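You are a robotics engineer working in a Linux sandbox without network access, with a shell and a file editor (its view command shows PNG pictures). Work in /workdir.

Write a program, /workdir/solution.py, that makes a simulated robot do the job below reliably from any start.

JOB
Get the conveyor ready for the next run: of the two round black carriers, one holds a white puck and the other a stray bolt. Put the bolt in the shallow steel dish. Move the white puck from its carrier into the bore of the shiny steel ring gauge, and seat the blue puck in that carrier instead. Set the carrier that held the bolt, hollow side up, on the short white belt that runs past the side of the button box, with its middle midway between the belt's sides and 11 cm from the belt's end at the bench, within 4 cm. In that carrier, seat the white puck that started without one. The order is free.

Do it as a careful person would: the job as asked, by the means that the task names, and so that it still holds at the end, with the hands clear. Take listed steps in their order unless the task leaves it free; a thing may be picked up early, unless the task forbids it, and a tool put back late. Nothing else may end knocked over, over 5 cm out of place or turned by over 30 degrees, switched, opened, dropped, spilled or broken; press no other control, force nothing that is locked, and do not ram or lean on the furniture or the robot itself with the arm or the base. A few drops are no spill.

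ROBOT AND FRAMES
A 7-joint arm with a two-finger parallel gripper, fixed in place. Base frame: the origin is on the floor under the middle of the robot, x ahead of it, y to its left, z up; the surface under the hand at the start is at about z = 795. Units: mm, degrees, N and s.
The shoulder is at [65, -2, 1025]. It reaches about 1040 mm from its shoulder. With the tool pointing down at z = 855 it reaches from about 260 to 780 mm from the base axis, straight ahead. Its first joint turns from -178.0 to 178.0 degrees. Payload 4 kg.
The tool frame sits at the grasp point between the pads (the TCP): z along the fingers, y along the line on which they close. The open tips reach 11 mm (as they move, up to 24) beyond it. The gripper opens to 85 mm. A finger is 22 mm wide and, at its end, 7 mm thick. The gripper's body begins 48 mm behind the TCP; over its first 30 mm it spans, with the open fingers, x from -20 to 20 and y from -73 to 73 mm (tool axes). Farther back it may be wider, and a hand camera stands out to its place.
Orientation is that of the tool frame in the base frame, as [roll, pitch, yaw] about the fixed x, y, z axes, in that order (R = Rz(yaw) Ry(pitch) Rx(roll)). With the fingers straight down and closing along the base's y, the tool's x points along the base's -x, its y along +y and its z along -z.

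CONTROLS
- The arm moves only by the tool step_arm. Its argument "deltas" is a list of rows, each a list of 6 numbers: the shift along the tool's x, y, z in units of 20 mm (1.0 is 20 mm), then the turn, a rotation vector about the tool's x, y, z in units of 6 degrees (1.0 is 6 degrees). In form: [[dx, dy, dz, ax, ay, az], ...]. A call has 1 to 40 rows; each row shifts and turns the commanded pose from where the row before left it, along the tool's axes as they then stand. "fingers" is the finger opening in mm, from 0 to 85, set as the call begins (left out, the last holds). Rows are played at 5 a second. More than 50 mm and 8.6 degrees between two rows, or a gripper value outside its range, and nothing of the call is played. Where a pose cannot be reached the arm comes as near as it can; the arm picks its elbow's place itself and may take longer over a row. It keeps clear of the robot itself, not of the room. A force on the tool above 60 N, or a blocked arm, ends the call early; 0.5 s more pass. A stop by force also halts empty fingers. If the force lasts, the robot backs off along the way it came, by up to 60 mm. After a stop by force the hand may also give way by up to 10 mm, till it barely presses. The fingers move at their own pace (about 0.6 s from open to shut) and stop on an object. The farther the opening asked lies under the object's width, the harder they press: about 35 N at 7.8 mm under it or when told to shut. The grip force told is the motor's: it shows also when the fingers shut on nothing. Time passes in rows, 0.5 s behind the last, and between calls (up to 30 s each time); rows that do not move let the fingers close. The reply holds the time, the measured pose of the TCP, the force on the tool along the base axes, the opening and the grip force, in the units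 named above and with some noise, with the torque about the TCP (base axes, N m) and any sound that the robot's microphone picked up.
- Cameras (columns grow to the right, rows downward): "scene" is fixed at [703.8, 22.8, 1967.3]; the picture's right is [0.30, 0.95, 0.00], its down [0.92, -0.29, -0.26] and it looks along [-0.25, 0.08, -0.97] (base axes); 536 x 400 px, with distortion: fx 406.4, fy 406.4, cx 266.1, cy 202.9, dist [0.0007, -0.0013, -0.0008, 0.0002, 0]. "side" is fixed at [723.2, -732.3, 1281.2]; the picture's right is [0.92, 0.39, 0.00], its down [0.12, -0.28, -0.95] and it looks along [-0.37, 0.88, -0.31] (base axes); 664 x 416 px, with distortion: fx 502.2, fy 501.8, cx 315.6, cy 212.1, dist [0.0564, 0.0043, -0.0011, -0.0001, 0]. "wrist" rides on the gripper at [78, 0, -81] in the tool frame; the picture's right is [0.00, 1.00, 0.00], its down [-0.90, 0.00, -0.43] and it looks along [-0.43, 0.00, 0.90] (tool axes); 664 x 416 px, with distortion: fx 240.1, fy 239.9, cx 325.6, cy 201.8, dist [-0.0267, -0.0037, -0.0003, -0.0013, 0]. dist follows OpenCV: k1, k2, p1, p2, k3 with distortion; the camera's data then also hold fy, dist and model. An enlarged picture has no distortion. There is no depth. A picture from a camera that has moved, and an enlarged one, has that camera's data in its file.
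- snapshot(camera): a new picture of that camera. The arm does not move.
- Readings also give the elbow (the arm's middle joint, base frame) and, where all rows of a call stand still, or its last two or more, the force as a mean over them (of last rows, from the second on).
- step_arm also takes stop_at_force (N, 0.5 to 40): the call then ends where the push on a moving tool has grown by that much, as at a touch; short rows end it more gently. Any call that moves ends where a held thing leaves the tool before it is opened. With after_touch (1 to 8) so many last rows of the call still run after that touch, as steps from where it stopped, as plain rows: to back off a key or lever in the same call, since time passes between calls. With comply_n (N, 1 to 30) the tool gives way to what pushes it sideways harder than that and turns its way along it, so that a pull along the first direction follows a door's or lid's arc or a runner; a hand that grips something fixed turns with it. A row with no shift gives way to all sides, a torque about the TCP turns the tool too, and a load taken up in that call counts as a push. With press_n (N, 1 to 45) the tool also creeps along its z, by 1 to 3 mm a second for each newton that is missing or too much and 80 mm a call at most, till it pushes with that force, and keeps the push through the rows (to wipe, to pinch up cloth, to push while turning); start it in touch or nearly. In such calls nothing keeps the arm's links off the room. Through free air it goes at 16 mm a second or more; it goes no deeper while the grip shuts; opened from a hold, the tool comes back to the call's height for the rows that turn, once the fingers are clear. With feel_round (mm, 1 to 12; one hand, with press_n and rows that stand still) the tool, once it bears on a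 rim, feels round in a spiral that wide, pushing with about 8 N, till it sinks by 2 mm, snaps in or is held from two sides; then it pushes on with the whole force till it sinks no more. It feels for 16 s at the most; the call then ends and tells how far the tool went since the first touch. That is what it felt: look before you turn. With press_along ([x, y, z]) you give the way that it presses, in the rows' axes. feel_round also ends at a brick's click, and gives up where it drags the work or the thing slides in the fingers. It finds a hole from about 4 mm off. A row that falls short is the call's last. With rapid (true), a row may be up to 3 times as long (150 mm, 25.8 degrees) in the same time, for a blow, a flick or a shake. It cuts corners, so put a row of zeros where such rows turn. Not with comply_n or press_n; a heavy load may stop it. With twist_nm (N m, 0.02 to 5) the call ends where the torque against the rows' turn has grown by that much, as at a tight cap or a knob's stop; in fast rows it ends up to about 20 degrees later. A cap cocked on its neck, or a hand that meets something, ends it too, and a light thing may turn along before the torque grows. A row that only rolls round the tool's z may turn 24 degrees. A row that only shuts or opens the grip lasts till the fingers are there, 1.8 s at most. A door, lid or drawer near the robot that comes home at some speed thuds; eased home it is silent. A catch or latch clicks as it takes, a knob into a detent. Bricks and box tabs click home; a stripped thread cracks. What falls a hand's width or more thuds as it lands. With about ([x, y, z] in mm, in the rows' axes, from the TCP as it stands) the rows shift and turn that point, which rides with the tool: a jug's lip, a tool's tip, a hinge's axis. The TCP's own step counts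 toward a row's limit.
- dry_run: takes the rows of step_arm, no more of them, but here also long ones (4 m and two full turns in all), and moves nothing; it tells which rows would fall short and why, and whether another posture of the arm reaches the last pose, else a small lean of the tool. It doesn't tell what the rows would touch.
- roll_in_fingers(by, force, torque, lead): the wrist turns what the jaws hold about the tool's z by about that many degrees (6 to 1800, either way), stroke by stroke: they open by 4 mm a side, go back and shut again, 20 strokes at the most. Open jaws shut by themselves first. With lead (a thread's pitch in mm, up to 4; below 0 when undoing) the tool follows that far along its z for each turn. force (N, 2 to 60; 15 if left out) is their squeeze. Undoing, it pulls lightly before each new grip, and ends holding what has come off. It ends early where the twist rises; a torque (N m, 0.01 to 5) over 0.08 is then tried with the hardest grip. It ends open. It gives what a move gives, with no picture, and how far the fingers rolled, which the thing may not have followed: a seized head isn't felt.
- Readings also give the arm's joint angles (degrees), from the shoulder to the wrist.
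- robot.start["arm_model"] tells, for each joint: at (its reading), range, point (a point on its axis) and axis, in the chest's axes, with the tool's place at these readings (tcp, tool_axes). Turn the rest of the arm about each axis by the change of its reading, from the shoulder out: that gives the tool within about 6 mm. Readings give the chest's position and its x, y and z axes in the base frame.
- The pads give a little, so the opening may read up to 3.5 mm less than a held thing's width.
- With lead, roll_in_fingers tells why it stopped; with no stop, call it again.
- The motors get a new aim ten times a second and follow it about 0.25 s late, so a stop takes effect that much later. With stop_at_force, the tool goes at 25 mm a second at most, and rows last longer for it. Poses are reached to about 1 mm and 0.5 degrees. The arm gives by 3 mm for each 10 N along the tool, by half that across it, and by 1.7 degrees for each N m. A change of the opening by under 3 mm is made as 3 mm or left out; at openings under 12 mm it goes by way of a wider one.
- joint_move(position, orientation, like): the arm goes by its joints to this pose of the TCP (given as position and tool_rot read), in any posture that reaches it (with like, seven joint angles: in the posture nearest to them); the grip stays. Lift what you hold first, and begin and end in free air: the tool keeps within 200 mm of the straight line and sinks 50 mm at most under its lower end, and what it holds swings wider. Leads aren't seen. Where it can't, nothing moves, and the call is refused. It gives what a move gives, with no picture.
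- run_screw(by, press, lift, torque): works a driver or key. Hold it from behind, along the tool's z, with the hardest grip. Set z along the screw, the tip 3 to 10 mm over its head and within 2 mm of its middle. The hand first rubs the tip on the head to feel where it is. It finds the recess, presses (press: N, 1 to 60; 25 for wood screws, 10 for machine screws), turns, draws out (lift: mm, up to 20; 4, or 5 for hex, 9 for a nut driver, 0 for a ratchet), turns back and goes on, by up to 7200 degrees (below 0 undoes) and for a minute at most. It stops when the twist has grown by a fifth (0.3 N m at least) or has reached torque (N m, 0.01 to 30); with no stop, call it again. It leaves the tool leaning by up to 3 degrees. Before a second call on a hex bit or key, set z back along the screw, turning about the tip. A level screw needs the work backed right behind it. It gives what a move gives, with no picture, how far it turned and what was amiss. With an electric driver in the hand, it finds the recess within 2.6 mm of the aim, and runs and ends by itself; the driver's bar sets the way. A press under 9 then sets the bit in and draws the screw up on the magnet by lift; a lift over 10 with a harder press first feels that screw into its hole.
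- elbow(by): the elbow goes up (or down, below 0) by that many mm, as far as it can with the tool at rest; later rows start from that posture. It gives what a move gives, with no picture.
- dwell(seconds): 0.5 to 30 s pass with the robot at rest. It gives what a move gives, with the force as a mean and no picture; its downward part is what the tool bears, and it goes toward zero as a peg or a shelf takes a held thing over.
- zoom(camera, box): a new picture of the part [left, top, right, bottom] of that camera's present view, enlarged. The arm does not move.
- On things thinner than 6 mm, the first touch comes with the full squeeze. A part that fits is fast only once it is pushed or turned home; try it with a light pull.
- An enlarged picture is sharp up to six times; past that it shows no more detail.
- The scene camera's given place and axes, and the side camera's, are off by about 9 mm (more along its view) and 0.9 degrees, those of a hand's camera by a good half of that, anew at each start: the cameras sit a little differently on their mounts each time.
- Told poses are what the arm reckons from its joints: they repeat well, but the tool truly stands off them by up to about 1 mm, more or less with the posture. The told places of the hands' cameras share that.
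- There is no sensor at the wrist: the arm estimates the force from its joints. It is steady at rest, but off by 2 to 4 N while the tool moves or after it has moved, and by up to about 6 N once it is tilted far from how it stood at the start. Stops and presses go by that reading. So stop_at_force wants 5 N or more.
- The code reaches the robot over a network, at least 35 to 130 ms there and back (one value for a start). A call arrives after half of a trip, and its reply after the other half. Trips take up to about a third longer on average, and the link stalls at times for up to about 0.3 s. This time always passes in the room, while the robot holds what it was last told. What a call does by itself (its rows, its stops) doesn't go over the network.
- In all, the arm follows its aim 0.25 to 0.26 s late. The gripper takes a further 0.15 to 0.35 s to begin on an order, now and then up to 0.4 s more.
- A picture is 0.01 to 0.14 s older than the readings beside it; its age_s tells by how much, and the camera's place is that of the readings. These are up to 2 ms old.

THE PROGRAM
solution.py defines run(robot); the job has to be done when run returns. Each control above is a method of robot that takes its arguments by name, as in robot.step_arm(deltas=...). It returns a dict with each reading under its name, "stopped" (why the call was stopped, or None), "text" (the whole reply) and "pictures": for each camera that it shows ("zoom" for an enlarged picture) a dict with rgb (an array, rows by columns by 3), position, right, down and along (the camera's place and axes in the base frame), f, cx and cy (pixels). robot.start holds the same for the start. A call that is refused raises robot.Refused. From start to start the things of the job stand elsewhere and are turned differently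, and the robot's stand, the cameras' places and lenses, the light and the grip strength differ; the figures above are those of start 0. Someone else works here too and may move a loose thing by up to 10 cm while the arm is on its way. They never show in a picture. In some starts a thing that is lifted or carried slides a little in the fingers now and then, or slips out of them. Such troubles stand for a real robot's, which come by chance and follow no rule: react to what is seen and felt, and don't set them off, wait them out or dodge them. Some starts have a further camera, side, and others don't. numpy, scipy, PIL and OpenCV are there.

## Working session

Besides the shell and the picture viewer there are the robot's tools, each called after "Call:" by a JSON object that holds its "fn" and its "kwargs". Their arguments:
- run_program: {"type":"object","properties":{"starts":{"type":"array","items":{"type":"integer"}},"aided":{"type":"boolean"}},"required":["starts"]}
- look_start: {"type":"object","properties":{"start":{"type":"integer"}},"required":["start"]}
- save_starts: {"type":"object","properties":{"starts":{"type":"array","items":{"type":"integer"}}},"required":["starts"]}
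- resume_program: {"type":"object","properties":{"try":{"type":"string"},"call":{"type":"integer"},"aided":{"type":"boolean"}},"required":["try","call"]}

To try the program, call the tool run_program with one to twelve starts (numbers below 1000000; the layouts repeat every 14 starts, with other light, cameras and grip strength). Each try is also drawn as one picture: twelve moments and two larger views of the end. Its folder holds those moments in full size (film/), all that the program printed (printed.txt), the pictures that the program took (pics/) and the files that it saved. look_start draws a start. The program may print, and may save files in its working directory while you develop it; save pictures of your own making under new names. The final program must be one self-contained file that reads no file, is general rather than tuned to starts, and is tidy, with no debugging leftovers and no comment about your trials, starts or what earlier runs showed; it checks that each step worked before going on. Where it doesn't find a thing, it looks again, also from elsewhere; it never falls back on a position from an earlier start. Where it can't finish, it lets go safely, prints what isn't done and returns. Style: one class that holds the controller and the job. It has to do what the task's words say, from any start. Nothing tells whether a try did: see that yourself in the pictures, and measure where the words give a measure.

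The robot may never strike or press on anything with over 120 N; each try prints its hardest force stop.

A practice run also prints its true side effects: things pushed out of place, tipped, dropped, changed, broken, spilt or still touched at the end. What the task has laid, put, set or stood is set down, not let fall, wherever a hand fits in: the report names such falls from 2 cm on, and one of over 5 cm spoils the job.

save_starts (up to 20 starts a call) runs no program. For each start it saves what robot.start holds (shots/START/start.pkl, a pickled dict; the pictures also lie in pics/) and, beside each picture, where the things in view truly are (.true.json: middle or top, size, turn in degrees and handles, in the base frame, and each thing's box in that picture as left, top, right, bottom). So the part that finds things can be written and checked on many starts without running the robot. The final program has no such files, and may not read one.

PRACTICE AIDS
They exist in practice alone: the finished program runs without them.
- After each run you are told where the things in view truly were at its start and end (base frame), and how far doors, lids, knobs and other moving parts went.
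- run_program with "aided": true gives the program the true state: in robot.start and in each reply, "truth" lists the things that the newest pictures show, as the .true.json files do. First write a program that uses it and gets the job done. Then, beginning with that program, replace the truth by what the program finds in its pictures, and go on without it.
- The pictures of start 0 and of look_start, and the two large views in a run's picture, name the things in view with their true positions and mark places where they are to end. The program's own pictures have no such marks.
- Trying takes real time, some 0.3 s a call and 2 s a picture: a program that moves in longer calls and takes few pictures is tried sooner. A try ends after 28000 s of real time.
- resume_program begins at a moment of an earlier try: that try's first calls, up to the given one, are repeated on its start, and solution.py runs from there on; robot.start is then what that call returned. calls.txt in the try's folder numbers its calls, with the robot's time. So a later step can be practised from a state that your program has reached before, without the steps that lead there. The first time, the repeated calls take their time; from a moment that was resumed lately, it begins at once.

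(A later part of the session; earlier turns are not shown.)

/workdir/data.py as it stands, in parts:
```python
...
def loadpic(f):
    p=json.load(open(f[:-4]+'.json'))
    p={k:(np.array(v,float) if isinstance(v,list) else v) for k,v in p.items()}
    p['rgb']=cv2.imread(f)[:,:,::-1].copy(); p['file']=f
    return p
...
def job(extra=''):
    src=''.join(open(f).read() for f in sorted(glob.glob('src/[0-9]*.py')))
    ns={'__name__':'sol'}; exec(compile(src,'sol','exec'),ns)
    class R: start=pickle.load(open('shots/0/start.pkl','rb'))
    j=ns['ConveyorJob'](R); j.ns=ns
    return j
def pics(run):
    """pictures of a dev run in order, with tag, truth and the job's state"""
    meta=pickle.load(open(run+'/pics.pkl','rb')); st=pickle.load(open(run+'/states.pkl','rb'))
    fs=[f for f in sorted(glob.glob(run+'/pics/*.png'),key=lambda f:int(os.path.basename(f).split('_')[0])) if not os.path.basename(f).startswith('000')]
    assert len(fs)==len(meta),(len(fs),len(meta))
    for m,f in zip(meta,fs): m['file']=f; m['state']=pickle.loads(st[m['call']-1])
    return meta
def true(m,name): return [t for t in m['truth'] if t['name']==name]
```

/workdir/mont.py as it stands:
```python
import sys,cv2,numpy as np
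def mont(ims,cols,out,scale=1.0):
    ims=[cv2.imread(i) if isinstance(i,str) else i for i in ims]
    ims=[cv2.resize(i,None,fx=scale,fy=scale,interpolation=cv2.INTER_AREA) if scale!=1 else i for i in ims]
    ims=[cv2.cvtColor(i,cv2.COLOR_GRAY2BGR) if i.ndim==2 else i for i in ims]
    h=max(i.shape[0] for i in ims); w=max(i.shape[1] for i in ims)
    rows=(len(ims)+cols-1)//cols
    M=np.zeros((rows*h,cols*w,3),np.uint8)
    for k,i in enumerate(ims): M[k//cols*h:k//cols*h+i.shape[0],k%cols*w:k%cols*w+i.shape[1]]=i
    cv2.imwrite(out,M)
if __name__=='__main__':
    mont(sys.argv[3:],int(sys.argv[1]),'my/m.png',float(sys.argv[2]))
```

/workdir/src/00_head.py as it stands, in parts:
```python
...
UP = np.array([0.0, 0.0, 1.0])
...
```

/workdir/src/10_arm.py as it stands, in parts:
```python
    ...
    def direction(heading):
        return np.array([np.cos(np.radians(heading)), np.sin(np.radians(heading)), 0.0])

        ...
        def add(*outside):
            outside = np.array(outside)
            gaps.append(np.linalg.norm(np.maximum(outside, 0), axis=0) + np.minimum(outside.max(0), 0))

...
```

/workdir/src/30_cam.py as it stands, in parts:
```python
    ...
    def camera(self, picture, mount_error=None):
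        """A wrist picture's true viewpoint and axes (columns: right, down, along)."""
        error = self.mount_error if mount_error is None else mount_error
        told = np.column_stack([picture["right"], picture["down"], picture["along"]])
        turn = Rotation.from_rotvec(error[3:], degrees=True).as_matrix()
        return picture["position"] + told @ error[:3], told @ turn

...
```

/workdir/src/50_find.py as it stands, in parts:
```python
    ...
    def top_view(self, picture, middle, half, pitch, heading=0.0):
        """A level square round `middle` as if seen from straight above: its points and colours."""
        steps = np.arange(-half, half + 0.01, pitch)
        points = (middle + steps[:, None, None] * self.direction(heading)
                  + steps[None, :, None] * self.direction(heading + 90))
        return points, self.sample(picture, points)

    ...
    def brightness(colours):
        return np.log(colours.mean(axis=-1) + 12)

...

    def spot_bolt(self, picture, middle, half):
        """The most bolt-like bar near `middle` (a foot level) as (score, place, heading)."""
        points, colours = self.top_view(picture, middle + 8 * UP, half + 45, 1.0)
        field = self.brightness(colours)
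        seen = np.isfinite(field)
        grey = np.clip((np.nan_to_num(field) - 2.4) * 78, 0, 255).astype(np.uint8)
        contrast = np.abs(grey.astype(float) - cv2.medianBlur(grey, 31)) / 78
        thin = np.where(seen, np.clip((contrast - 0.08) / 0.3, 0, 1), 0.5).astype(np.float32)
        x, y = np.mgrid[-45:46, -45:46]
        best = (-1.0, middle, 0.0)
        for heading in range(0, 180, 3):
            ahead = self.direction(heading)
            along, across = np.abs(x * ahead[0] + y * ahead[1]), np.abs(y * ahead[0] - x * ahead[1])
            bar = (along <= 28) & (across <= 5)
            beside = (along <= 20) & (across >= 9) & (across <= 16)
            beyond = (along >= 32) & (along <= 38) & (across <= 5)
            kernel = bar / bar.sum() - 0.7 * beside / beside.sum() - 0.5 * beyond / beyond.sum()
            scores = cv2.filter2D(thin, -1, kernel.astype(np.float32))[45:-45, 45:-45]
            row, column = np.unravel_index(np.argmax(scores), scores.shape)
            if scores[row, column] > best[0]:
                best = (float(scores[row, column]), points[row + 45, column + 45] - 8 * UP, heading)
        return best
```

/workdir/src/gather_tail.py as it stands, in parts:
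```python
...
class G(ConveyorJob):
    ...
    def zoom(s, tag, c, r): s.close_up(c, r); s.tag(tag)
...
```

Call:
{"fn": "run_program", "kwargs": {"starts": [0,5,8,12,20], "aided": true}}

```text
start 0: the program ran to its end; ended at 316 s after 168 calls; force stops 0; side effects: bolt was dropped, not set down; bolt was let fall 5 cm into its place; picture: runs/011_start0/film.png
truly, at the start (base frame, mm): bolt middle [383.0, 40.0, 812.0], turned -90.0 degrees; scrap dish top [475.0, 522.0, 799.0], turned -97.0 degrees; puck middle [746.0, 314.0, 963.0], turned -90.0 degrees; ring gauge bore top [217.0, 109.0, 795.0], turned -91.0 degrees; puck middle [295.0, -134.0, 804.0], turned 88.0 degrees; carrier top [746.0, 314.0, 953.0], turned -90.0 degrees; puck carrier middle [383.0, 40.0, 801.0], turned -90.0 degrees; cross belt start top [750.0, 110.0, 945.0], turned -90.0 degrees; puck middle [406.0, 207.0, 804.0], turned 146.0 degrees; carrier top [383.0, 40.0, 803.0], turned -90.0 degrees; ring gauge middle [217.0, 109.0, 802.0], turned -91.0 degrees
truly, at the end (base frame, mm): bolt middle [327.0, 72.0, 800.0], turned 84.0 degrees; scrap dish top [481.0, 520.0, 799.0], turned -95.0 degrees; puck middle [746.0, 314.0, 963.0], turned -90.0 degrees; ring gauge bore top [217.0, 109.0, 795.0], turned -91.0 degrees; puck middle [295.0, -134.0, 804.0], turned 88.0 degrees; carrier top [746.0, 314.0, 953.0], turned -90.0 degrees; puck carrier middle [383.0, 40.0, 801.0], turned -90.0 degrees; cross belt start top [750.0, 110.0, 945.0], turned -90.0 degrees; puck middle [406.0, 207.0, 804.0], turned 146.0 degrees; carrier top [383.0, 40.0, 803.0], turned -90.0 degrees; ring gauge middle [217.0, 109.0, 802.0], turned -91.0 degrees; start button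 middle [639.0, -155.0, 874.0], slid to -0.0 (shut 0.0, open 4.0); stop button middle [639.0, -217.0, 874.0], slid to -0.0 (shut 0.0, open 4.0)
truly, parts that move: start button slides from 0 (shut) to 4 (open) mm: -0 at the start, -0 to -0 on the way, -0 at the end; stop button slides from 0 (shut) to 4 (open) mm: -0 at the start, -0 to -0 on the way, -0 at the end; direction switch turns from -30 (shut) to 30 (open) degrees: -30 at the start, -30 to -30 on the way, -30 at the end; reset button slides from 0 (shut) to 4 (open) mm: -0 at the start, -0 to -0 on the way, -0 at the end; jog button slides from 0 (shut) to 4 (open) mm: -0 at the start, -0 to -0 on the way, -0 at the end
{'name': 'bolt', 'centre': [383.0, 40.0, 812.0], 'size': [58.0, 20.0, 17.0], 'yaw': -90.0, 'tilt': 0, 'foot_top_z': [803.0, 820.0]}
bench ([414.0, 115.0, 801.0], 119)
dish ([525.0, 505.0, 818.0], 136)
bolt carrier ([380.0, 33.0, 812.0], 0)
ring gauge ([327.0, 72.0, 800.0], 172)
blue puck the fingers did not close on the bolt
blue puck ([327.0, 72.0, 800.0], 172)
dish the fingers did not close on the bolt
dish ([327.0, 72.0, 800.0], 172)
bench the fingers did not close on the bolt
bench ([327.0, 72.0, 800.0], 172)
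ring gauge the fingers did not close on the bolt
ring gauge ([327.0, 72.0, 800.0], 172)

start 5: the program ran to its end; ended at 310 s after 167 calls; force stops 0; side effects: bolt was let fall 5 cm into its place; picture: runs/011_start5/film.png
truly, at the start (base frame, mm): bolt middle [387.0, 40.0, 812.0], turned -90.0 degrees; scrap dish top [327.0, 428.0, 799.0], turned -86.0 degrees; puck middle [746.0, 314.0, 963.0], turned -90.0 degrees; ring gauge bore top [239.0, 70.0, 795.0], turned 59.0 degrees; puck middle [406.0, -82.0, 804.0], turned -98.0 degrees; carrier top [746.0, 314.0, 953.0], turned -90.0 degrees; puck carrier middle [387.0, 40.0, 801.0], turned -90.0 degrees; cross belt start top [750.0, 110.0, 945.0], turned -90.0 degrees; puck middle [503.0, 148.0, 804.0], turned -77.0 degrees; carrier top [387.0, 40.0, 803.0], turned -90.0 degrees; plain steel dish middle [327.0, 428.0, 811.0], turned -86.0 degrees; puck carrier middle [746.0, 314.0, 952.0], turned -90.0 degrees; ring gauge middle [239.0, 70.0, 802.0], turned 59.0 degrees
truly, at the end (base frame, mm): bolt middle [327.0, 26.0, 802.0], turned 120.0 degrees; scrap dish top [327.0, 428.0, 799.0], turned -86.0 degrees; puck middle [746.0, 314.0, 963.0], turned -90.0 degrees; ring gauge bore top [239.0, 70.0, 795.0], turned 59.0 degrees; puck middle [406.0, -82.0, 804.0], turned -98.0 degrees; carrier top [746.0, 314.0, 953.0], turned -90.0 degrees; puck carrier middle [387.0, 40.0, 801.0], turned -90.0 degrees; cross belt start top [750.0, 110.0, 945.0], turned -90.0 degrees; puck middle [503.0, 148.0, 804.0], turned -77.0 degrees; carrier top [387.0, 40.0, 803.0], turned -90.0 degrees; ring gauge middle [239.0, 70.0, 802.0], turned 59.0 degrees; start button middle [639.0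, -155.0, 874.0], slid to -0.0 (shut 0.0, open 4.0); stop button middle [639.0, -217.0, 874.0], slid to -0.0 (shut 0.0, open 4.0)
truly, parts that move: start button slides from 0 (shut) to 4 (open) mm: -0 at the start, -0 to -0 on the way, -0 at the end; stop button slides from 0 (shut) to 4 (open) mm: -0 at the start, -0 to -0 on the way, -0 at the end; direction switch turns from -30 (shut) to 30 (open) degrees: -30 at the start, -30 to -30 on the way, -30 at the end; reset button slides from 0 (shut) to 4 (open) mm: -0 at the start, -0 to -0 on the way, -0 at the end; jog button slides from 0 (shut) to 4 (open) mm: -0 at the start, -0 to -0 on the way, -0 at the end
{'name': 'bolt', 'centre': [387.0, 40.0, 812.0], 'size': [58.0, 20.0, 17.0], 'yaw': -90.0, 'tilt': 0, 'foot_top_z': [803.0, 820.0]}
bench ([421.0, 134.0, 801.0], 120)
dish ([339.0, 439.0, 807.0], 60)
bolt carrier ([384.0, 26.0, 809.0], 120)
ring gauge ([327.0, 26.0, 802.0], 60)
blue puck the fingers did not close on the bolt
blue puck ([327.0, 26.0, 802.0], 60)
dish the fingers did not close on the bolt
dish ([327.0, 26.0, 802.0], 60)
bench the fingers did not close on the bolt
bench ([327.0, 26.0, 802.0], 60)
ring gauge the fingers did not close on the bolt
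ring gauge ([327.0, 26.0, 802.0], 60)

start 8: the program ran to its end; ended at 312 s after 170 calls; force stops 0; side effects: bolt was let fall 4 cm into its place; picture: runs/011_start8/film.png
truly, at the start (base frame, mm): bolt middle [452.0, 40.0, 812.0], turned -90.0 degrees; scrap dish top [303.0, 465.0, 799.0], turned 21.0 degrees; puck middle [796.0, 314.0, 963.0], turned -90.0 degrees; ring gauge bore top [315.0, 214.0, 795.0], turned -110.0 degrees; puck middle [333.0, 81.0, 804.0], turned 96.0 degrees; carrier top [796.0, 314.0, 953.0], turned -90.0 degrees; puck carrier middle [452.0, 40.0, 801.0], turned -90.0 degrees; cross belt start top [800.0, 110.0, 945.0], turned -90.0 degrees; puck middle [541.0, 404.0, 804.0], turned 154.0 degrees; carrier top [452.0, 40.0, 803.0], turned -90.0 degrees; ring gauge middle [315.0, 214.0, 802.0], turned -110.0 degrees; start button middle [689.0, -155.0, 874.0], slid to -0.0 (shut 0.0, open 4.0)
truly, at the end (base frame, mm): bolt middle [381.0, 113.0, 800.0], turned -65.0 degrees; scrap dish top [303.0, 465.0, 799.0], turned 21.0 degrees; puck middle [796.0, 314.0, 963.0], turned -90.0 degrees; ring gauge bore top [315.0, 214.0, 795.0], turned -110.0 degrees; puck middle [332.0, 79.0, 804.0], turned 96.0 degrees; carrier top [796.0, 314.0, 953.0], turned -90.0 degrees; puck carrier middle [452.0, 40.0, 801.0], turned -90.0 degrees; cross belt start top [800.0, 110.0, 945.0], turned -90.0 degrees; puck middle [541.0, 404.0, 804.0], turned 154.0 degrees; carrier top [452.0, 40.0, 803.0], turned -90.0 degrees
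truly, parts that move: start button slides from 0 (shut) to 4 (open) mm: -0 at the start, -0 to -0 on the way, -0 at the end; stop button slides from 0 (shut) to 4 (open) mm: -0 at the start, -0 to -0 on the way, -0 at the end; direction switch turns from -30 (shut) to 30 (open) degrees: -30 at the start, -30 to -30 on the way, -30 at the end; reset button slides from 0 (shut) to 4 (open) mm: -0 at the start, -0 to -0 on the way, -0 at the end; jog button slides from 0 (shut) to 4 (open) mm: -0 at the start, -0 to -0 on the way, -0 at the end
{'name': 'bolt', 'centre': [452.0, 40.0, 812.0], 'size': [58.0, 20.0, 17.0], 'yaw': -90.0, 'tilt': 0, 'foot_top_z': [803.0, 820.0]}
bench ([413.0, 124.0, 803.0], 60)
dish ([303.0, 481.0, 804.0], 172)
bolt carrier ([418.0, 44.0, 814.0], 6)
ring gauge ([370.0, 169.0, 808.0], 156)
blue puck ([381.0, 113.0, 800.0], 172)
dish the fingers did not close on the bolt
dish ([381.0, 113.0, 800.0], 172)
bench the fingers did not close on the bolt
bench ([381.0, 113.0, 800.0], 172)
ring gauge the fingers did not close on the bolt
ring gauge ([381.0, 113.0, 800.0], 172)

start 12: the program ran to its end; ended at 292 s after 171 calls; force stops 0; side effects: bolt was dropped, not set down; bolt was let fall 7 cm into its place; picture: runs/011_start12/film.png
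truly, at the start (base frame, mm): bolt middle [386.0, 40.0, 812.0], turned -90.0 degrees; scrap dish top [349.0, 537.0, 799.0], turned 155.0 degrees; puck middle [746.0, 314.0, 963.0], turned -90.0 degrees; ring gauge bore top [252.0, 205.0, 795.0], turned 99.0 degrees; puck middle [340.0, -87.0, 804.0], turned 60.0 degrees; carrier top [746.0, 314.0, 953.0], turned -90.0 degrees; puck carrier middle [386.0, 40.0, 801.0], turned -90.0 degrees; cross belt start top [750.0, 110.0, 945.0], turned -90.0 degrees; puck middle [538.0, 234.0, 804.0], turned -151.0 degrees; carrier top [386.0, 40.0, 803.0], turned -90.0 degrees; ring gauge middle [252.0, 205.0, 802.0], turned 99.0 degrees; plain steel dish middle [349.0, 537.0, 811.0], turned 155.0 degrees
truly, at the end (base frame, mm): bolt middle [313.0, -43.0, 801.0], turned -162.0 degrees; scrap dish top [349.0, 537.0, 799.0], turned 155.0 degrees; puck middle [746.0, 314.0, 963.0], turned -90.0 degrees; ring gauge bore top [252.0, 205.0, 795.0], turned 99.0 degrees; puck middle [340.0, -87.0, 804.0], turned 60.0 degrees; carrier top [746.0, 314.0, 953.0], turned -90.0 degrees; puck carrier middle [386.0, 40.0, 801.0], turned -90.0 degrees; cross belt start top [750.0, 110.0, 945.0], turned -90.0 degrees; puck middle [538.0, 234.0, 804.0], turned -151.0 degrees; carrier top [386.0, 40.0, 803.0], turned -90.0 degrees; start button middle [639.0, -155.0, 874.0], slid to -0.0 (shut 0.0, open 4.0); stop button middle [639.0, -217.0, 874.0], slid to -0.0 (shut 0.0, open 4.0)
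truly, parts that move: start button slides from 0 (shut) to 4 (open) mm: -0 at the start, -0 to -0 on the way, -0 at the end; stop button slides from 0 (shut) to 4 (open) mm: -0 at the start, -0 to -0 on the way, -0 at the end; direction switch turns from -30 (shut) to 30 (open) degrees: -30 at the start, -30 to -30 on the way, -30 at the end; reset button slides from 0 (shut) to 4 (open) mm: -0 at the start, -0 to -0 on the way, -0 at the end; jog button slides from 0 (shut) to 4 (open) mm: -0 at the start, -0 to -0 on the way, -0 at the end
{'name': 'bolt', 'centre': [386.0, 40.0, 812.0], 'size': [58.0, 20.0, 17.0], 'yaw': -90.0, 'tilt': 0, 'foot_top_z': [803.0, 820.0]}
bench ([408.0, 124.0, 800.0], 172)
dish ([357.0, 529.0, 804.0], 172)
bolt carrier ([349.0, 36.0, 814.0], 49)
ring gauge ([390.0, 131.0, 803.0], 60)
blue puck ([313.0, -43.0, 801.0], 120)
dish the fingers did not close on the bolt
dish ([313.0, -43.0, 801.0], 120)
bench the fingers did not close on the bolt
bench ([313.0, -43.0, 801.0], 120)
ring gauge the fingers did not close on the bolt
ring gauge ([313.0, -43.0, 801.0], 120)

start 20: the program ran to its end; ended at 332 s after 173 calls; force stops 0; side effects: bolt was let fall 4 cm into its place; picture: runs/011_start20/film.png
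truly, at the start (base frame, mm): bolt middle [545.0, 135.0, 812.0], turned -90.0 degrees; scrap dish top [536.0, 515.0, 799.0], turned -127.0 degrees; puck middle [796.0, 364.0, 963.0], turned -90.0 degrees; ring gauge bore top [336.0, 387.0, 795.0], turned -64.0 degrees; puck middle [398.0, -90.0, 804.0], turned -81.0 degrees; carrier top [796.0, 364.0, 953.0], turned -90.0 degrees; puck carrier middle [545.0, 135.0, 801.0], turned -90.0 degrees; cross belt start top [800.0, 160.0, 945.0], turned -90.0 degrees; puck middle [560.0, 242.0, 804.0], turned -161.0 degrees; carrier top [545.0, 135.0, 803.0], turned -90.0 degrees; ring gauge middle [336.0, 387.0, 802.0], turned -64.0 degrees
truly, at the end (base frame, mm): bolt middle [558.0, 514.0, 805.0], turned 42.0 degrees; scrap dish top [536.0, 515.0, 799.0], turned -127.0 degrees; puck middle [796.0, 364.0, 963.0], turned -90.0 degrees; ring gauge bore top [336.0, 387.0, 795.0], turned -64.0 degrees; puck middle [398.0, -90.0, 804.0], turned -81.0 degrees; carrier top [796.0, 364.0, 953.0], turned -90.0 degrees; puck carrier middle [545.0, 135.0, 801.0], turned -90.0 degrees; cross belt start top [800.0, 160.0, 945.0], turned -90.0 degrees; puck middle [560.0, 242.0, 804.0], turned -161.0 degrees; carrier top [545.0, 135.0, 803.0], turned -90.0 degrees
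truly, parts that move: start button slides from 0 (shut) to 4 (open) mm: -0 at the start, -0 to -0 on the way, -0 at the end; stop button slides from 0 (shut) to 4 (open) mm: -0 at the start, -0 to -0 on the way, -0 at the end; direction switch turns from -30 (shut) to 30 (open) degrees: -30 at the start, -30 to -30 on the way, -30 at the end; reset button slides from 0 (shut) to 4 (open) mm: -0 at the start, -0 to -0 on the way, -0 at the end; camera hold switch turns from -30 (shut) to 30 (open) degrees: -30 at the start, -30 to -30 on the way, -30 at the end; jog button slides from 0 (shut) to 4 (open) mm: -0 at the start, -0 to -0 on the way, -0 at the end; read button slides from 0 (shut) to 4 (open) mm: -0 at the start, -0 to -0 on the way, -0 at the end
{'name': 'bolt', 'centre': [545.0, 135.0, 812.0], 'size': [58.0, 20.0, 17.0], 'yaw': -90.0, 'tilt': 0, 'foot_top_z': [803.0, 820.0]}
bench ([420.0, 134.0, 803.0], 60)
dish ([546.0, 516.0, 808.0], 0)
bolt carrier ([534.0, 122.0, 809.0], 120)
ring gauge ([479.0, 338.0, 804.0], 0)
blue puck ([430.0, -1.0, 801.0], 119)
dish the arm did not get there (held back or out of reach)
dish ([558.0, 514.0, 805.0], 119)
bench the arm did not get there (held back or out of reach)
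bench ([558.0, 514.0, 805.0], 119)
ring gauge the arm did not get there (held back or out of reach)
ring gauge ([558.0, 514.0, 805.0], 119)
```

```bash
cd /workdir; grep -B6 -m1 "!! Runt" runs/011_start0/dev.log | cut -c1-190; grep -B6 -m1 "!! Runt" runs/011_start5/dev.log | cut -c1-190;  grep -B5 -m1 "back_off" runs/011_start20/dev.log | cut -c1-190
cat > t_bolt2.py <<'E'
from data import *
import sys
ims=[]
for run in sorted(glob.glob('runs/011_*')):
    P=pics(run); seen=set()
    for m in P:
        if m['tag']=='close':
            k=tuple(true(m,'bolt')[0]['centre'])
            if k not in seen: seen.add(k); ims.append(cv2.imread(m['file'])[:,124:540])
print(len(ims)); mont(ims,7,'my/m.png',0.55)
E
python3 t_bolt2.py
```

```text
#108 step_arm {'fingers': 24.0} t 206.8 [323.7, 39.4, 909.1] [179.9, -0.1, 84.1] F [0.7, -1.4, 0.6] w 23.6 0.0  
#109 step_arm  t 208.0 [326.9, 72.1, 854.3] [179.9, 0.0, 84.2] F [1.3, 0.5, 1.2] w 23.6 0.1  
#110 step_arm {'stop_at_force': 7} t 210.6 [327.4, 71.8, 831.7] [179.9, -0.1, 84.2] F [0.6, 0.0, 1.7] w 23.6 0.1 stopped in row 10: the force on the tool changed by as much as was asked; the
#111 step_arm  t 211.4 [327.1, 71.9, 833.1] [179.9, -0.1, 84.2] F [1.0, -0.1, 1.0] w 23.6 0.0  
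> grip (bolt, 5, 21) call 111
  #112 step_arm {'fingers': 0.0} t 212.6 [327.1, 71.9, 833.1] [179.9, -0.1, 84.2] F [0.9, -0.1, 0.9] w 0.0 28.1  
  !! RuntimeError('the fingers did not close on the bolt')
#107 step_arm {'fingers': 24.0} t 205.0 [310.4, 54.4, 910.8] [-179.9, -0.2, -60.0] F [2.2, 1.8, 0.1] w 24.5 0.1  
#108 step_arm  t 206.2 [326.8, 25.9, 855.6] [179.9, 0.0, -59.9] F [-0.7, 1.3, -0.3] w 24.5 0.0  
#109 step_arm {'stop_at_force': 7} t 209.0 [326.9, 25.7, 832.0] [180.0, -0.1, -59.9] F [-0.7, 1.4, 0.1] w 24.5 0.0 stopped in row 10: the force on the tool changed by as much as was asked; t
#110 step_arm  t 210.1 [327.3, 25.7, 832.8] [180.0, -0.1, -59.9] F [-0.3, 1.4, 0.7] w 24.5 0.0  
> grip (bolt, 5, 21) call 110
  #111 step_arm {'fingers': 0.0} t 211.4 [327.3, 25.7, 832.8] [180.0, -0.1, -59.9] F [-0.3, 1.4, 0.6] w 0.0 16.1  
  !! RuntimeError('the fingers did not close on the bolt')
  held {shape=bolt at=[-0.26 -0.34 26.3 ] up=[ 0.  0. -1.]}
#141 joint_move  t 251.3 [515.0, 459.3, 1045.4] [-179.9, 0.2, 3.6] F [1.5, 1.2, -0.3] w 9.9 35.5  
      in hand [ 0.17 -1.66 19.4 ] tilt 119
#142 step_arm  t 254.1 [565.1, 510.8, 880.3] [-179.9, -0.4, 3.6] F [0.2, 1.1, -0.5] w 9.9 35.8  out of reach, approached as far as the arm can: row 9 (row 9: joint 4 at its end (1 is at the 
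      in hand [-0.1  -2.17 19.3 ] tilt 119
> back_off () call 142
28
```

View /workdir/my/m.png

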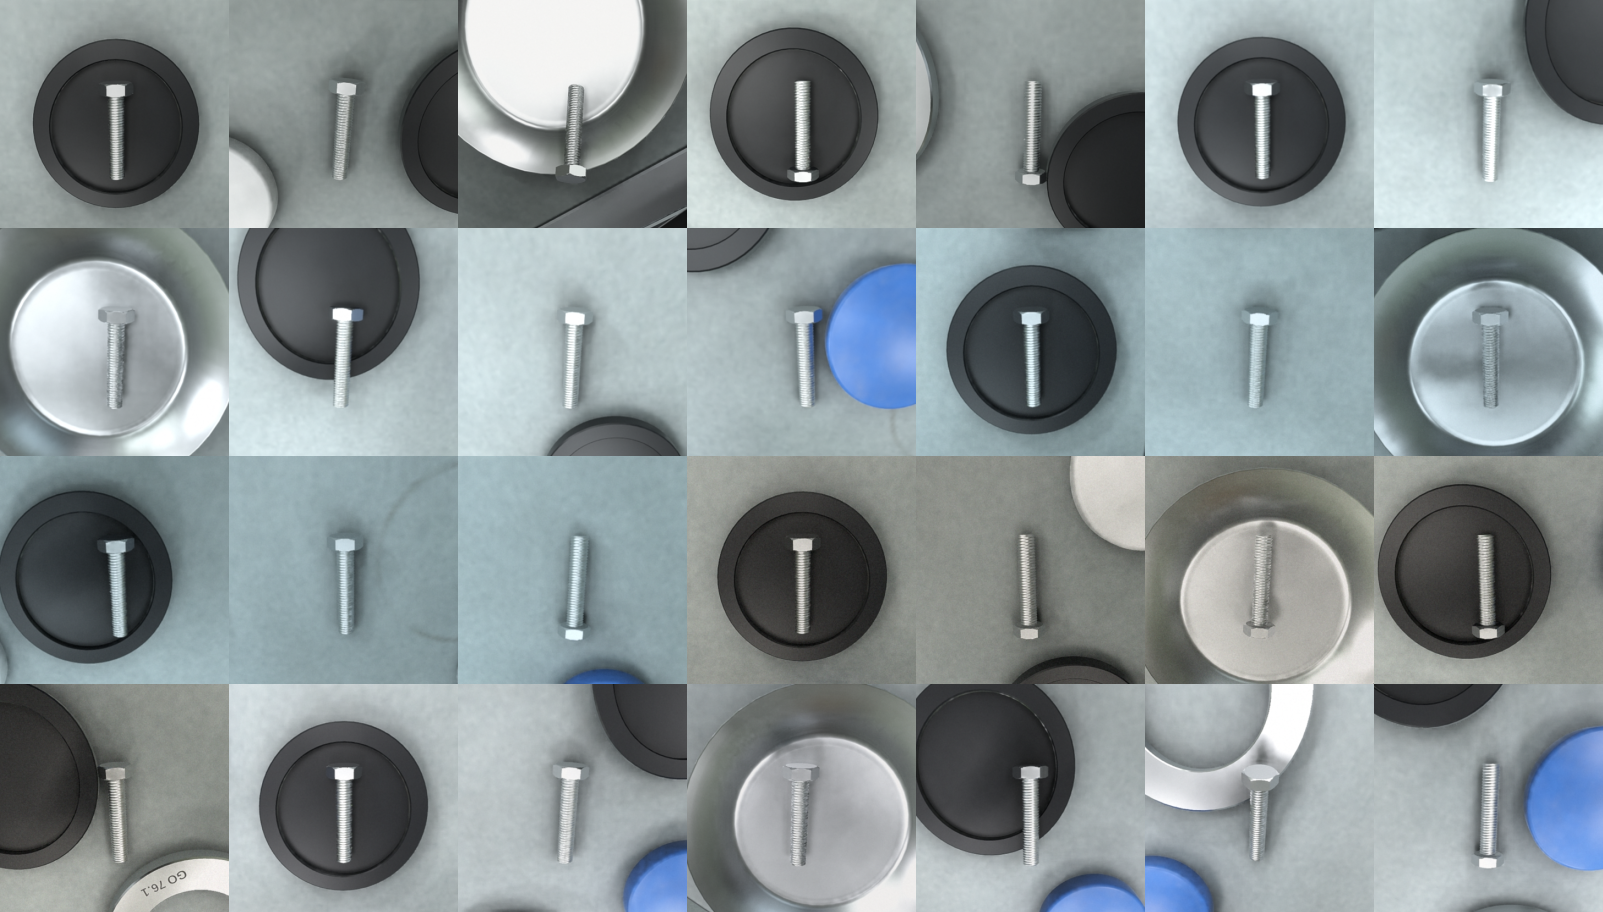

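```bash
cd /workdir; cat > t_bolt3.py <<'E'
from data import *
from scipy import ndimage
j=job(); UP=np.array([0,0,1.])
ims=[]
def novelty(j,pic,ref,middle,half):
    pts,new=j.top_view(pic,middle,half,1.5); old=j.top_view(ref,middle,half,1.5)[1]
    new,old=j.brightness(new),j.brightness(old)
    new=new-np.nanmedian(new-old)
    seen=np.isfinite(new+old); new,old=np.nan_to_num(new,nan=0),np.nan_to_num(old,nan=0)
    d=np.maximum(new-ndimage.maximum_filter(old,3),ndimage.minimum_filter(old,3)-new)
    return pts,np.where(ndimage.minimum_filter(seen,5),d,0),new
for run in sorted(glob.glob('runs/011_*')):
    P=pics(run); refs=[m for m in P if m['tag']=='ref'][:3]
    W=[m for m in P if m['tag']=='wide']; seen=set()
    for k,m in enumerate(W):
        if not true(m,'bolt'): continue
        c=np.array(true(m,'bolt')[0]['centre'])
        if k%3!=int(np.argmin([abs(c[1]-y) for y in (200,450,-50)])) or tuple(c) in seen: continue
        seen.add(tuple(c)); vars(j).update(m['state'])
        pts,d,new=novelty(j,loadpic(m['file']),loadpic(refs[k%3]['file']),np.array([c[0],c[1],803.]),120)
        ims.append(np.hstack([np.clip((new-3.5)*125,0,255),np.clip(d*1200,0,255)]).astype(np.uint8))
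print(len(ims)); mont(ims,5,'my/m.png',1)
E
python3 t_bolt3.py
```

```text
24
```

View /workdir/my/m.png

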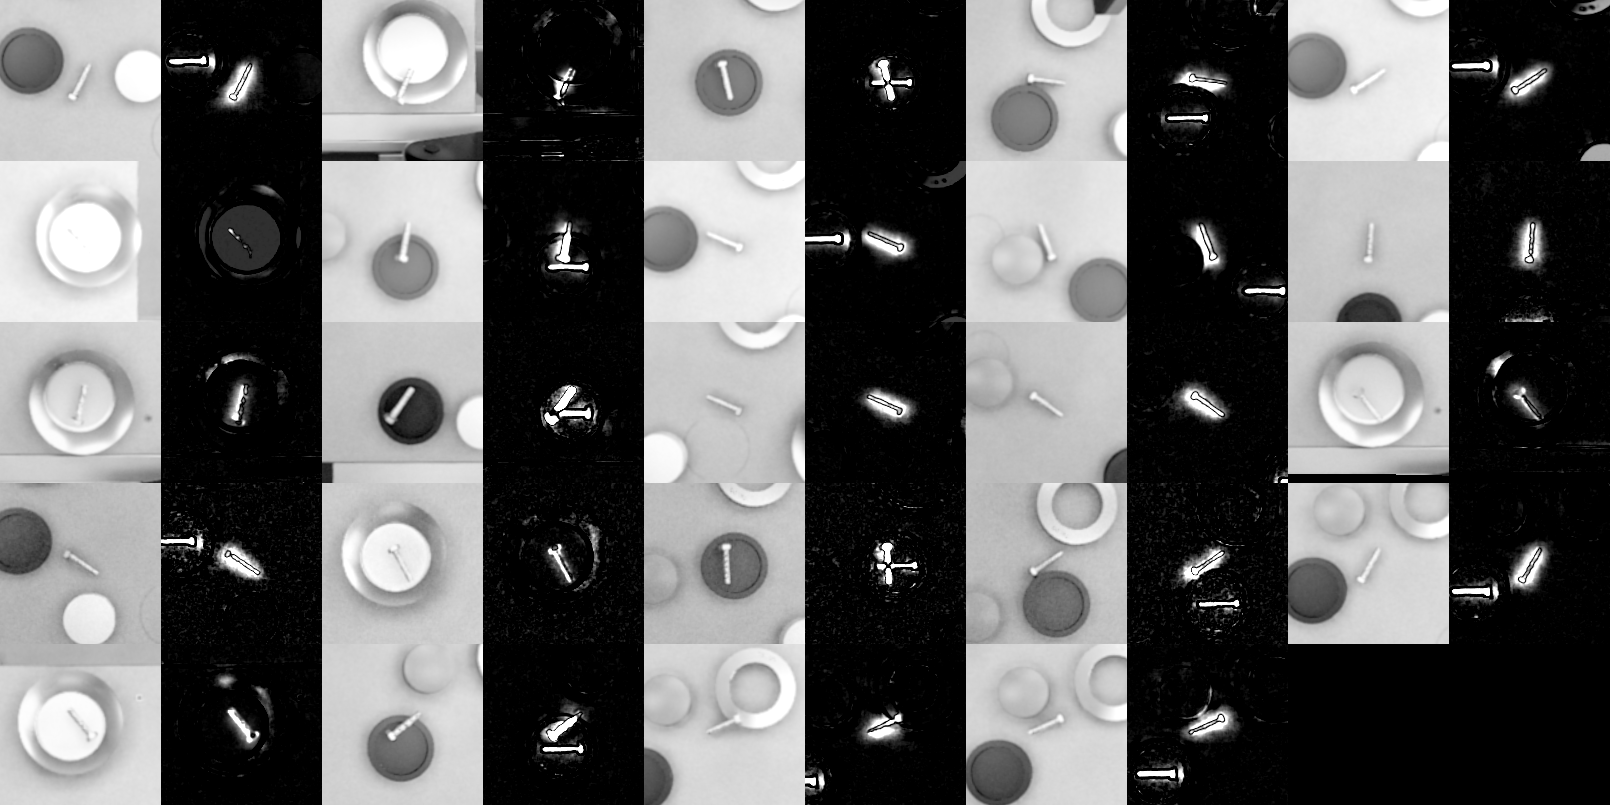

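```bash
cd /workdir; python3 - <<'E'
p='src/50_find.py'; s=open(p).read()
old=s[s.index('    def spot_bolt'):]
new='''    def spot_bolt(self, picture, middle, half):
        """The best match for the bolt's thread near `middle` as (score, foot, heading)."""
        points, colours = self.top_view(picture, middle + 8 * UP, half + 34, 1 / 3)
        field = self.brightness(colours)
        ribs = ndimage.gaussian_filter(field, 0.7) - ndimage.gaussian_filter(field, 1.4)
        dx, dy = np.nan_to_num(np.gradient(ribs))
        xx, xy, yy = (ndimage.gaussian_filter(part, 2.0)[::3, ::3] for part in (dx * dx, dx * dy, dy * dy))
        energy = xx + yy
        grain = np.median(energy[energy > 0]) if energy.any() else 0.0
        grooves = [(part / (energy + 3 * grain + 2e-6)).astype(np.float32) for part in (xx - yy, 2 * xy)]
        x, y = np.mgrid[-34:35, -34:35]
        best = (-1.0, middle, 0)
        for heading in range(0, 180, 3):
            ahead, twice = self.direction(heading), self.direction(2 * heading)
            along, across = np.abs(x * ahead[0] + y * ahead[1]), np.abs(y * ahead[0] - x * ahead[1])
            bar = (along <= 25) & (across <= 3.5)
            beside = (along <= 25) & (across >= 7) & (across <= 11)
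            crosswise = np.maximum(twice[0] * grooves[0] + twice[1] * grooves[1], 0)
            kernel = (bar / bar.sum() - beside / beside.sum()).astype(np.float32)
            scores = cv2.filter2D(crosswise, -1, kernel)[34:-34, 34:-34]
            row, column = np.unravel_index(np.argmax(scores), scores.shape)
            if scores[row, column] > best[0]:
                best = (float(scores[row, column]), points[::3, ::3][row + 34, column + 34] - 8 * UP, heading)
        return best
'''
s=s.replace(old,new); open(p,'w').write(s)
E
cat > t_bolt4.py <<'E'
from data import *
import time
j=job(); UP=np.array([0,0,1.]); out=[]
for run in sorted(glob.glob('runs/011_*')):
    P=pics(run); seen=set()
    for m in P:
        if m['tag']=='close':
            T=true(m,'bolt')[0]; c=np.array(T['centre'])
            if tuple(c) in seen: continue
            seen.add(tuple(c)); vars(j).update(m['state']); t=time.time()
            s,at,h=j.spot_bolt(loadpic(m['file']),c-8*UP+[5,-7,0],40)
            d=at-c; a=j.direction(T['yaw'])
            out.append('%.2f a%+.0f x%+.1f h%+.0f'%(s,d@a,d[1]*a[0]-d[0]*a[1],(h-T['yaw']+90)%180-90))
    print(run,' | '.join(out),'%.2fs'%(time.time()-t)); out=[]
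# negatives: all zooms of full runs, at the place the picture looks at
for run in ['runs/009_start0','runs/009_start1','runs/009_start2','runs/010_start3']:
    j.mount_error=np.zeros(6)
    for f in sorted(glob.glob(run+'/pics/*zoom.png'))[8:]:
        p=loadpic(f); o,ax=j.camera(p); ray=ax@[(332-p['cx'])/p['f'],(207-p['cy'])/p['f'],1]
        z=953 if o[0]>600 else 803
        mid=o+ray*(z-o[2])/ray[2]
        out.append('%.2f'%j.spot_bolt(p,mid-8*UP,80)[0])
    print(run,' '.join(out)); out=[]
E
python3 t_bolt4.py
```

```text
runs/011_start0 0.71 a+7 x+1.0 h+3 | 0.65 a-6 x-1.3 h-5 | 0.55 a+5 x-0.5 h-2 | 0.68 a+6 x-0.5 h+1 | 0.72 a+5 x-1.5 h+0 0.13s
runs/011_start12 0.64 a+6 x+1.0 h+3 | 0.59 a+7 x-1.6 h-2 | 0.54 a+7 x-2.6 h+2 | 0.45 a+5 x-2.3 h-4 | 0.64 a+4 x-1.8 h-4 | 0.72 a+5 x-0.6 h+3 0.13s
runs/011_start20 0.63 a+7 x+1.0 h+3 | 0.44 a-8 x-1.0 h-3 | 0.52 a-7 x+0.2 h-1 | 0.61 a+7 x+1.3 h+5 | 0.57 a-5 x-0.1 h-4 | 0.72 a+5 x-1.8 h-4 0.14s
runs/011_start5 0.67 a+5 x-0.0 h+3 | 0.73 a+5 x+2.8 h+1 | 0.67 a+4 x-0.3 h-1 | 0.59 a+6 x+0.9 h+5 | 0.74 a+5 x+0.6 h+3 0.13s
runs/011_start8 0.69 a+6 x+1.0 h+3 | 0.68 a-3 x-3.6 h-4 | 0.71 a+4 x-1.8 h-1 | 0.63 a+7 x-1.2 h+2 | 0.66 a+2 x+0.1 h-2 | 0.83 a+7 x+0.2 h-1 0.13s
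runs/009_start0 0.75 0.15 0.08 0.18 0.15 0.17 0.11 0.19 0.24 0.23 0.23 0.25 0.17 0.18 0.19 0.18 0.19 0.21 0.22 0.21 0.23 0.21 0.23 0.22 0.21 0.21 0.21 0.15 0.18 0.20 0.23 0.19 0.23 0.24 0.23 0.24 0.16 0.17
runs/009_start1 0.71 0.11 0.08 0.18 0.14 0.15 0.10 0.15 0.17 0.17 0.16 0.20 0.17 0.15 0.16 0.16 0.19 0.15 0.17 0.16 0.16 0.19 0.17 0.22 0.25 0.27 0.27 0.24 0.25 0.16 0.14 0.18 0.17 0.15 0.17 0.17 0.00 0.00 0.12 0.17 0.21 0.21 0.22 0.22 0.14 0.22
runs/009_start2 0.70 0.08 0.08 0.18 0.16 0.17 0.11 0.18 0.21 0.16 0.15 0.16 0.18 0.17 0.23 0.23 0.24 0.24 0.25 0.24 0.22 0.23 0.24 0.24 0.24 0.23 0.23 0.15 0.15 0.18 0.12 0.19 0.22 0.25 0.22 0.15 0.19
runs/010_start3 0.67 0.06 0.07 0.15 0.17 0.16 0.15 0.14 0.10 0.16 0.18 0.19 0.19 0.18 0.13 0.17 0.19 0.19 0.15 0.18 0.18 0.18 0.18 0.18 0.18 0.18 0.19 0.17 0.18 0.14 0.18 0.19 0.19 0.19 0.13 0.15
```

```bash
cd /workdir; python3 - <<'E'
p='src/50_find.py'; s=open(p).read()
old=s[s.index('        for heading in range(0, 180, 3):\n            ahead, twice'):s.index('            row, column = np.unravel_index(np.argmax(scores), scores.shape)\n            if scores[row, column] > best[0]:\n                best = (float(scores[row, column]), points[::3')]
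new='''        for heading in range(0, 180, 2):
            ahead, twice = self.direction(heading), self.direction(2 * heading)
            along, across = np.abs(x * ahead[0] + y * ahead[1]), np.abs(y * ahead[0] - x * ahead[1])
            bar, beside, flanks = ((along <= 25) * np.clip(half_width + 0.5 - np.abs(across - offset), 0, 1)
                                   for offset, half_width in ((0, 4), (8, 2), (5, 0.6)))
            crosswise = twice[0] * grooves[0] + twice[1] * grooves[1]
            scores = cv2.filter2D(np.maximum(crosswise, 0), -1, bar / bar.sum() - beside / beside.sum())
            scores *= 1 + cv2.filter2D(np.maximum(-crosswise, 0), -1, flanks / flanks.sum())
            scores = scores[34:-34, 34:-34]
'''
s=s.replace(old,new); open(p,'w').write(s)
E
cat >> t_bolt4.py <<'E'
E
python3 t_bolt4.py | cut -c1-260
```

```text
runs/011_start0 0.83 a+7 x+2.0 h+2 | 0.70 a-3 x-1.1 h-6 | 0.73 a+4 x-1.0 h-3 | 0.76 a+5 x-0.2 h+0 | 0.76 a-8 x-0.8 h-2 0.26s
runs/011_start12 0.83 a+6 x+1.0 h+2 | 0.77 a+7 x-1.0 h-1 | 0.63 a+6 x-1.9 h-1 | 0.52 a+5 x-2.3 h-2 | 0.84 a-3 x-1.0 h-4 | 0.91 a+4 x-0.3 h+4 0.26s
runs/011_start20 0.76 a+6 x+1.0 h+2 | 0.57 a-5 x-1.0 h-2 | 0.59 a-2 x+0.5 h+0 | 0.72 a+7 x+1.9 h+2 | 0.71 a-4 x+0.7 h+1 | 0.84 a+6 x-2.1 h-4 0.28s
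runs/011_start5 0.74 a+5 x+1.0 h+2 | 0.81 a+5 x+2.2 h+3 | 0.68 a+5 x-0.9 h-1 | 0.60 a+6 x+1.9 h+3 | 0.75 a+5 x+1.5 h+4 0.28s
runs/011_start8 0.79 a+6 x+1.0 h+2 | 0.86 a-2 x-3.1 h-4 | 0.77 a+7 x-1.6 h+0 | 0.68 a+6 x-0.6 h+1 | 0.87 a+2 x+0.1 h-1 | 1.02 a+4 x+0.1 h+1 0.29s
runs/009_start0 0.89 0.14 0.07 0.17 0.15 0.19 0.11 0.21 0.26 0.25 0.25 0.27 0.16 0.19 0.20 0.18 0.23 0.24 0.22 0.24 0.23 0.24 0.22 0.24 0.24 0.23 0.24 0.14 0.16 0.21 0.33 0.19 0.25 0.25 0.25 0.25 0.15 0.17
runs/009_start1 0.85 0.10 0.07 0.15 0.15 0.15 0.10 0.19 0.21 0.20 0.20 0.24 0.17 0.15 0.15 0.16 0.21 0.15 0.18 0.18 0.16 0.19 0.17 0.21 0.29 0.30 0.31 0.27 0.27 0.15 0.14 0.15 0.17 0.17 0.16 0.18 0.00 0.00 0.12 0.19 0.24 0.22 0.24 0.24 0.13 0.21
runs/009_start2 0.81 0.08 0.08 0.16 0.16 0.18 0.10 0.21 0.21 0.17 0.15 0.15 0.18 0.21 0.26 0.29 0.27 0.27 0.28 0.27 0.25 0.29 0.27 0.28 0.27 0.25 0.26 0.15 0.15 0.17 0.12 0.18 0.25 0.25 0.25 0.15 0.18
runs/010_start3 0.79 0.06 0.06 0.14 0.16 0.15 0.14 0.13 0.10 0.17 0.15 0.17 0.18 0.17 0.13 0.18 0.19 0.19 0.15 0.20 0.18 0.19 0.19 0.19 0.19 0.17 0.18 0.16 0.22 0.14 0.21 0.20 0.20 0.21 0.12 0.14
```

```bash
cd /workdir; sed -n '/> seat_puck (ring/,/> release/p' runs/010_start0/dev.log | grep "^ *#" | cut -c1-150
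```

```text
      #102 step_arm  t 166.8 [747.6, 312.3, 1044.5] [-179.9, -29.9, 20.0] F [-0.5, 0.3, -0.3] w 76.0 34.7  
      #103 joint_move  t 175.6 [299.3, 40.3, 1045.2] [-179.9, -30.2, 140.0] F [-0.2, -2.1, 0.4] w 76.0 35.0  
      #104 step_arm  t 177.3 [299.0, 40.4, 908.5] [-179.9, -30.1, 140.0] F [-0.9, -0.7, 1.6] w 76.0 34.9  
      #105 zoom -> pic 106
    #106 step_arm  t 179.0 [215.6, 108.2, 857.1] [-179.9, -30.1, 140.0] F [0.9, -1.6, -0.1] w 76.0 35.4  
      #107 zoom -> pic 108
    #108 step_arm  t 180.3 [214.5, 108.7, 837.6] [-179.9, -30.2, 140.0] F [0.5, -1.5, 0.4] w 76.0 34.6  
    #109 zoom -> pic 110
    #110 step_arm  t 181.2 [215.8, 109.2, 838.4] [-179.9, -30.1, 140.1] F [0.4, -1.9, 0.1] w 76.0 34.9  
    #111 zoom -> pic 112
    #112 step_arm  t 182.2 [216.4, 109.3, 838.2] [179.9, -29.7, 140.1] F [0.0, -2.0, -0.3] w 76.0 34.9  
    #113 zoom -> pic 114
    #114 step_arm  t 183.1 [216.2, 108.2, 838.7] [-179.9, -30.2, 140.0] F [0.3, -2.3, 0.0] w 76.0 34.4  
    #115 zoom -> pic 116
    #116 step_arm  t 184.1 [216.3, 108.6, 838.4] [-179.9, -30.1, 140.0] F [0.1, -2.2, -0.2] w 76.0 34.5  
    #117 step_arm {'stop_at_force': 6} t 186.7 [216.1, 108.9, 826.5] [-179.8, -29.8, 139.9] F [-0.6, -2.3, 1.6] w 76.0 34.5 stopped in row 10: the for
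```

```bash
cd /workdir; cat > solution.py <<'E'
import numpy as np
from scipy.spatial.transform import Rotation
def run(robot):
    r=robot.start
    R=Rotation.from_euler('xyz',r['tool_rot'],degrees=True).as_matrix()
    home=np.array(r['position']); H=np.array([np.cos(np.radians(140)),np.sin(np.radians(140)),0]); S=np.array([-H[1],H[0],0]); Z=np.array([0,0,1.])
    def show(tag,r):
        T={t['name']:t for t in r['truth'] if t['name'] in('puck','ring gauge') and abs(t['centre'][0]-217)<25}
        d=np.array(r['position'])-home
        return '%s d=%.1f,%.1f,%.1f F%s w%.1f puck %s/%s ring %s'%(tag,d@H,d@S,d[2],r['ft_force'],r['gripper_width'],T['puck']['centre'],T['puck']['tilt'],T['ring gauge']['centre'][:2])
    def mv(d,n,**k): return robot.step_arm(deltas=[np.r_[R.T@d/n/20,0,0,0].tolist()]*n,**k)
    for a,b in [(0,0),(0,0.7),(0,-0.7),(0.7,0),(-0.7,0),(0,1.5),(1.5,0),(-1.5,0),(0,-2.5),(2.5,0)]:
        r=robot.joint_move(position=(home+a*H+b*S+8*Z).tolist(),orientation=robot.start['tool_rot'],like=robot.start['joint angles'])
        r=mv(-8*Z,3); s=show('%s,%s hover'%(a,b),r)
        r=mv(-18*Z,11,stop_at_force=6); print(s); print('   ',show('touch',r))
        if r['position'][2]-home[2]>-8:
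            t=r['clock']
            r=robot.step_arm(deltas=[[0.]*6]*5,press_n=10,feel_round=3,press_along=(R.T@-Z).tolist())
            print('   ',show('feel',r),'%.1fs'%(r['clock']-t),r['stopped'],[l for l in r['text'].split('\n') if 'felt' in l or 'feel' in l or 'press' in l])
        r=mv(22*Z,8)
E
```

```text
(no output)
```

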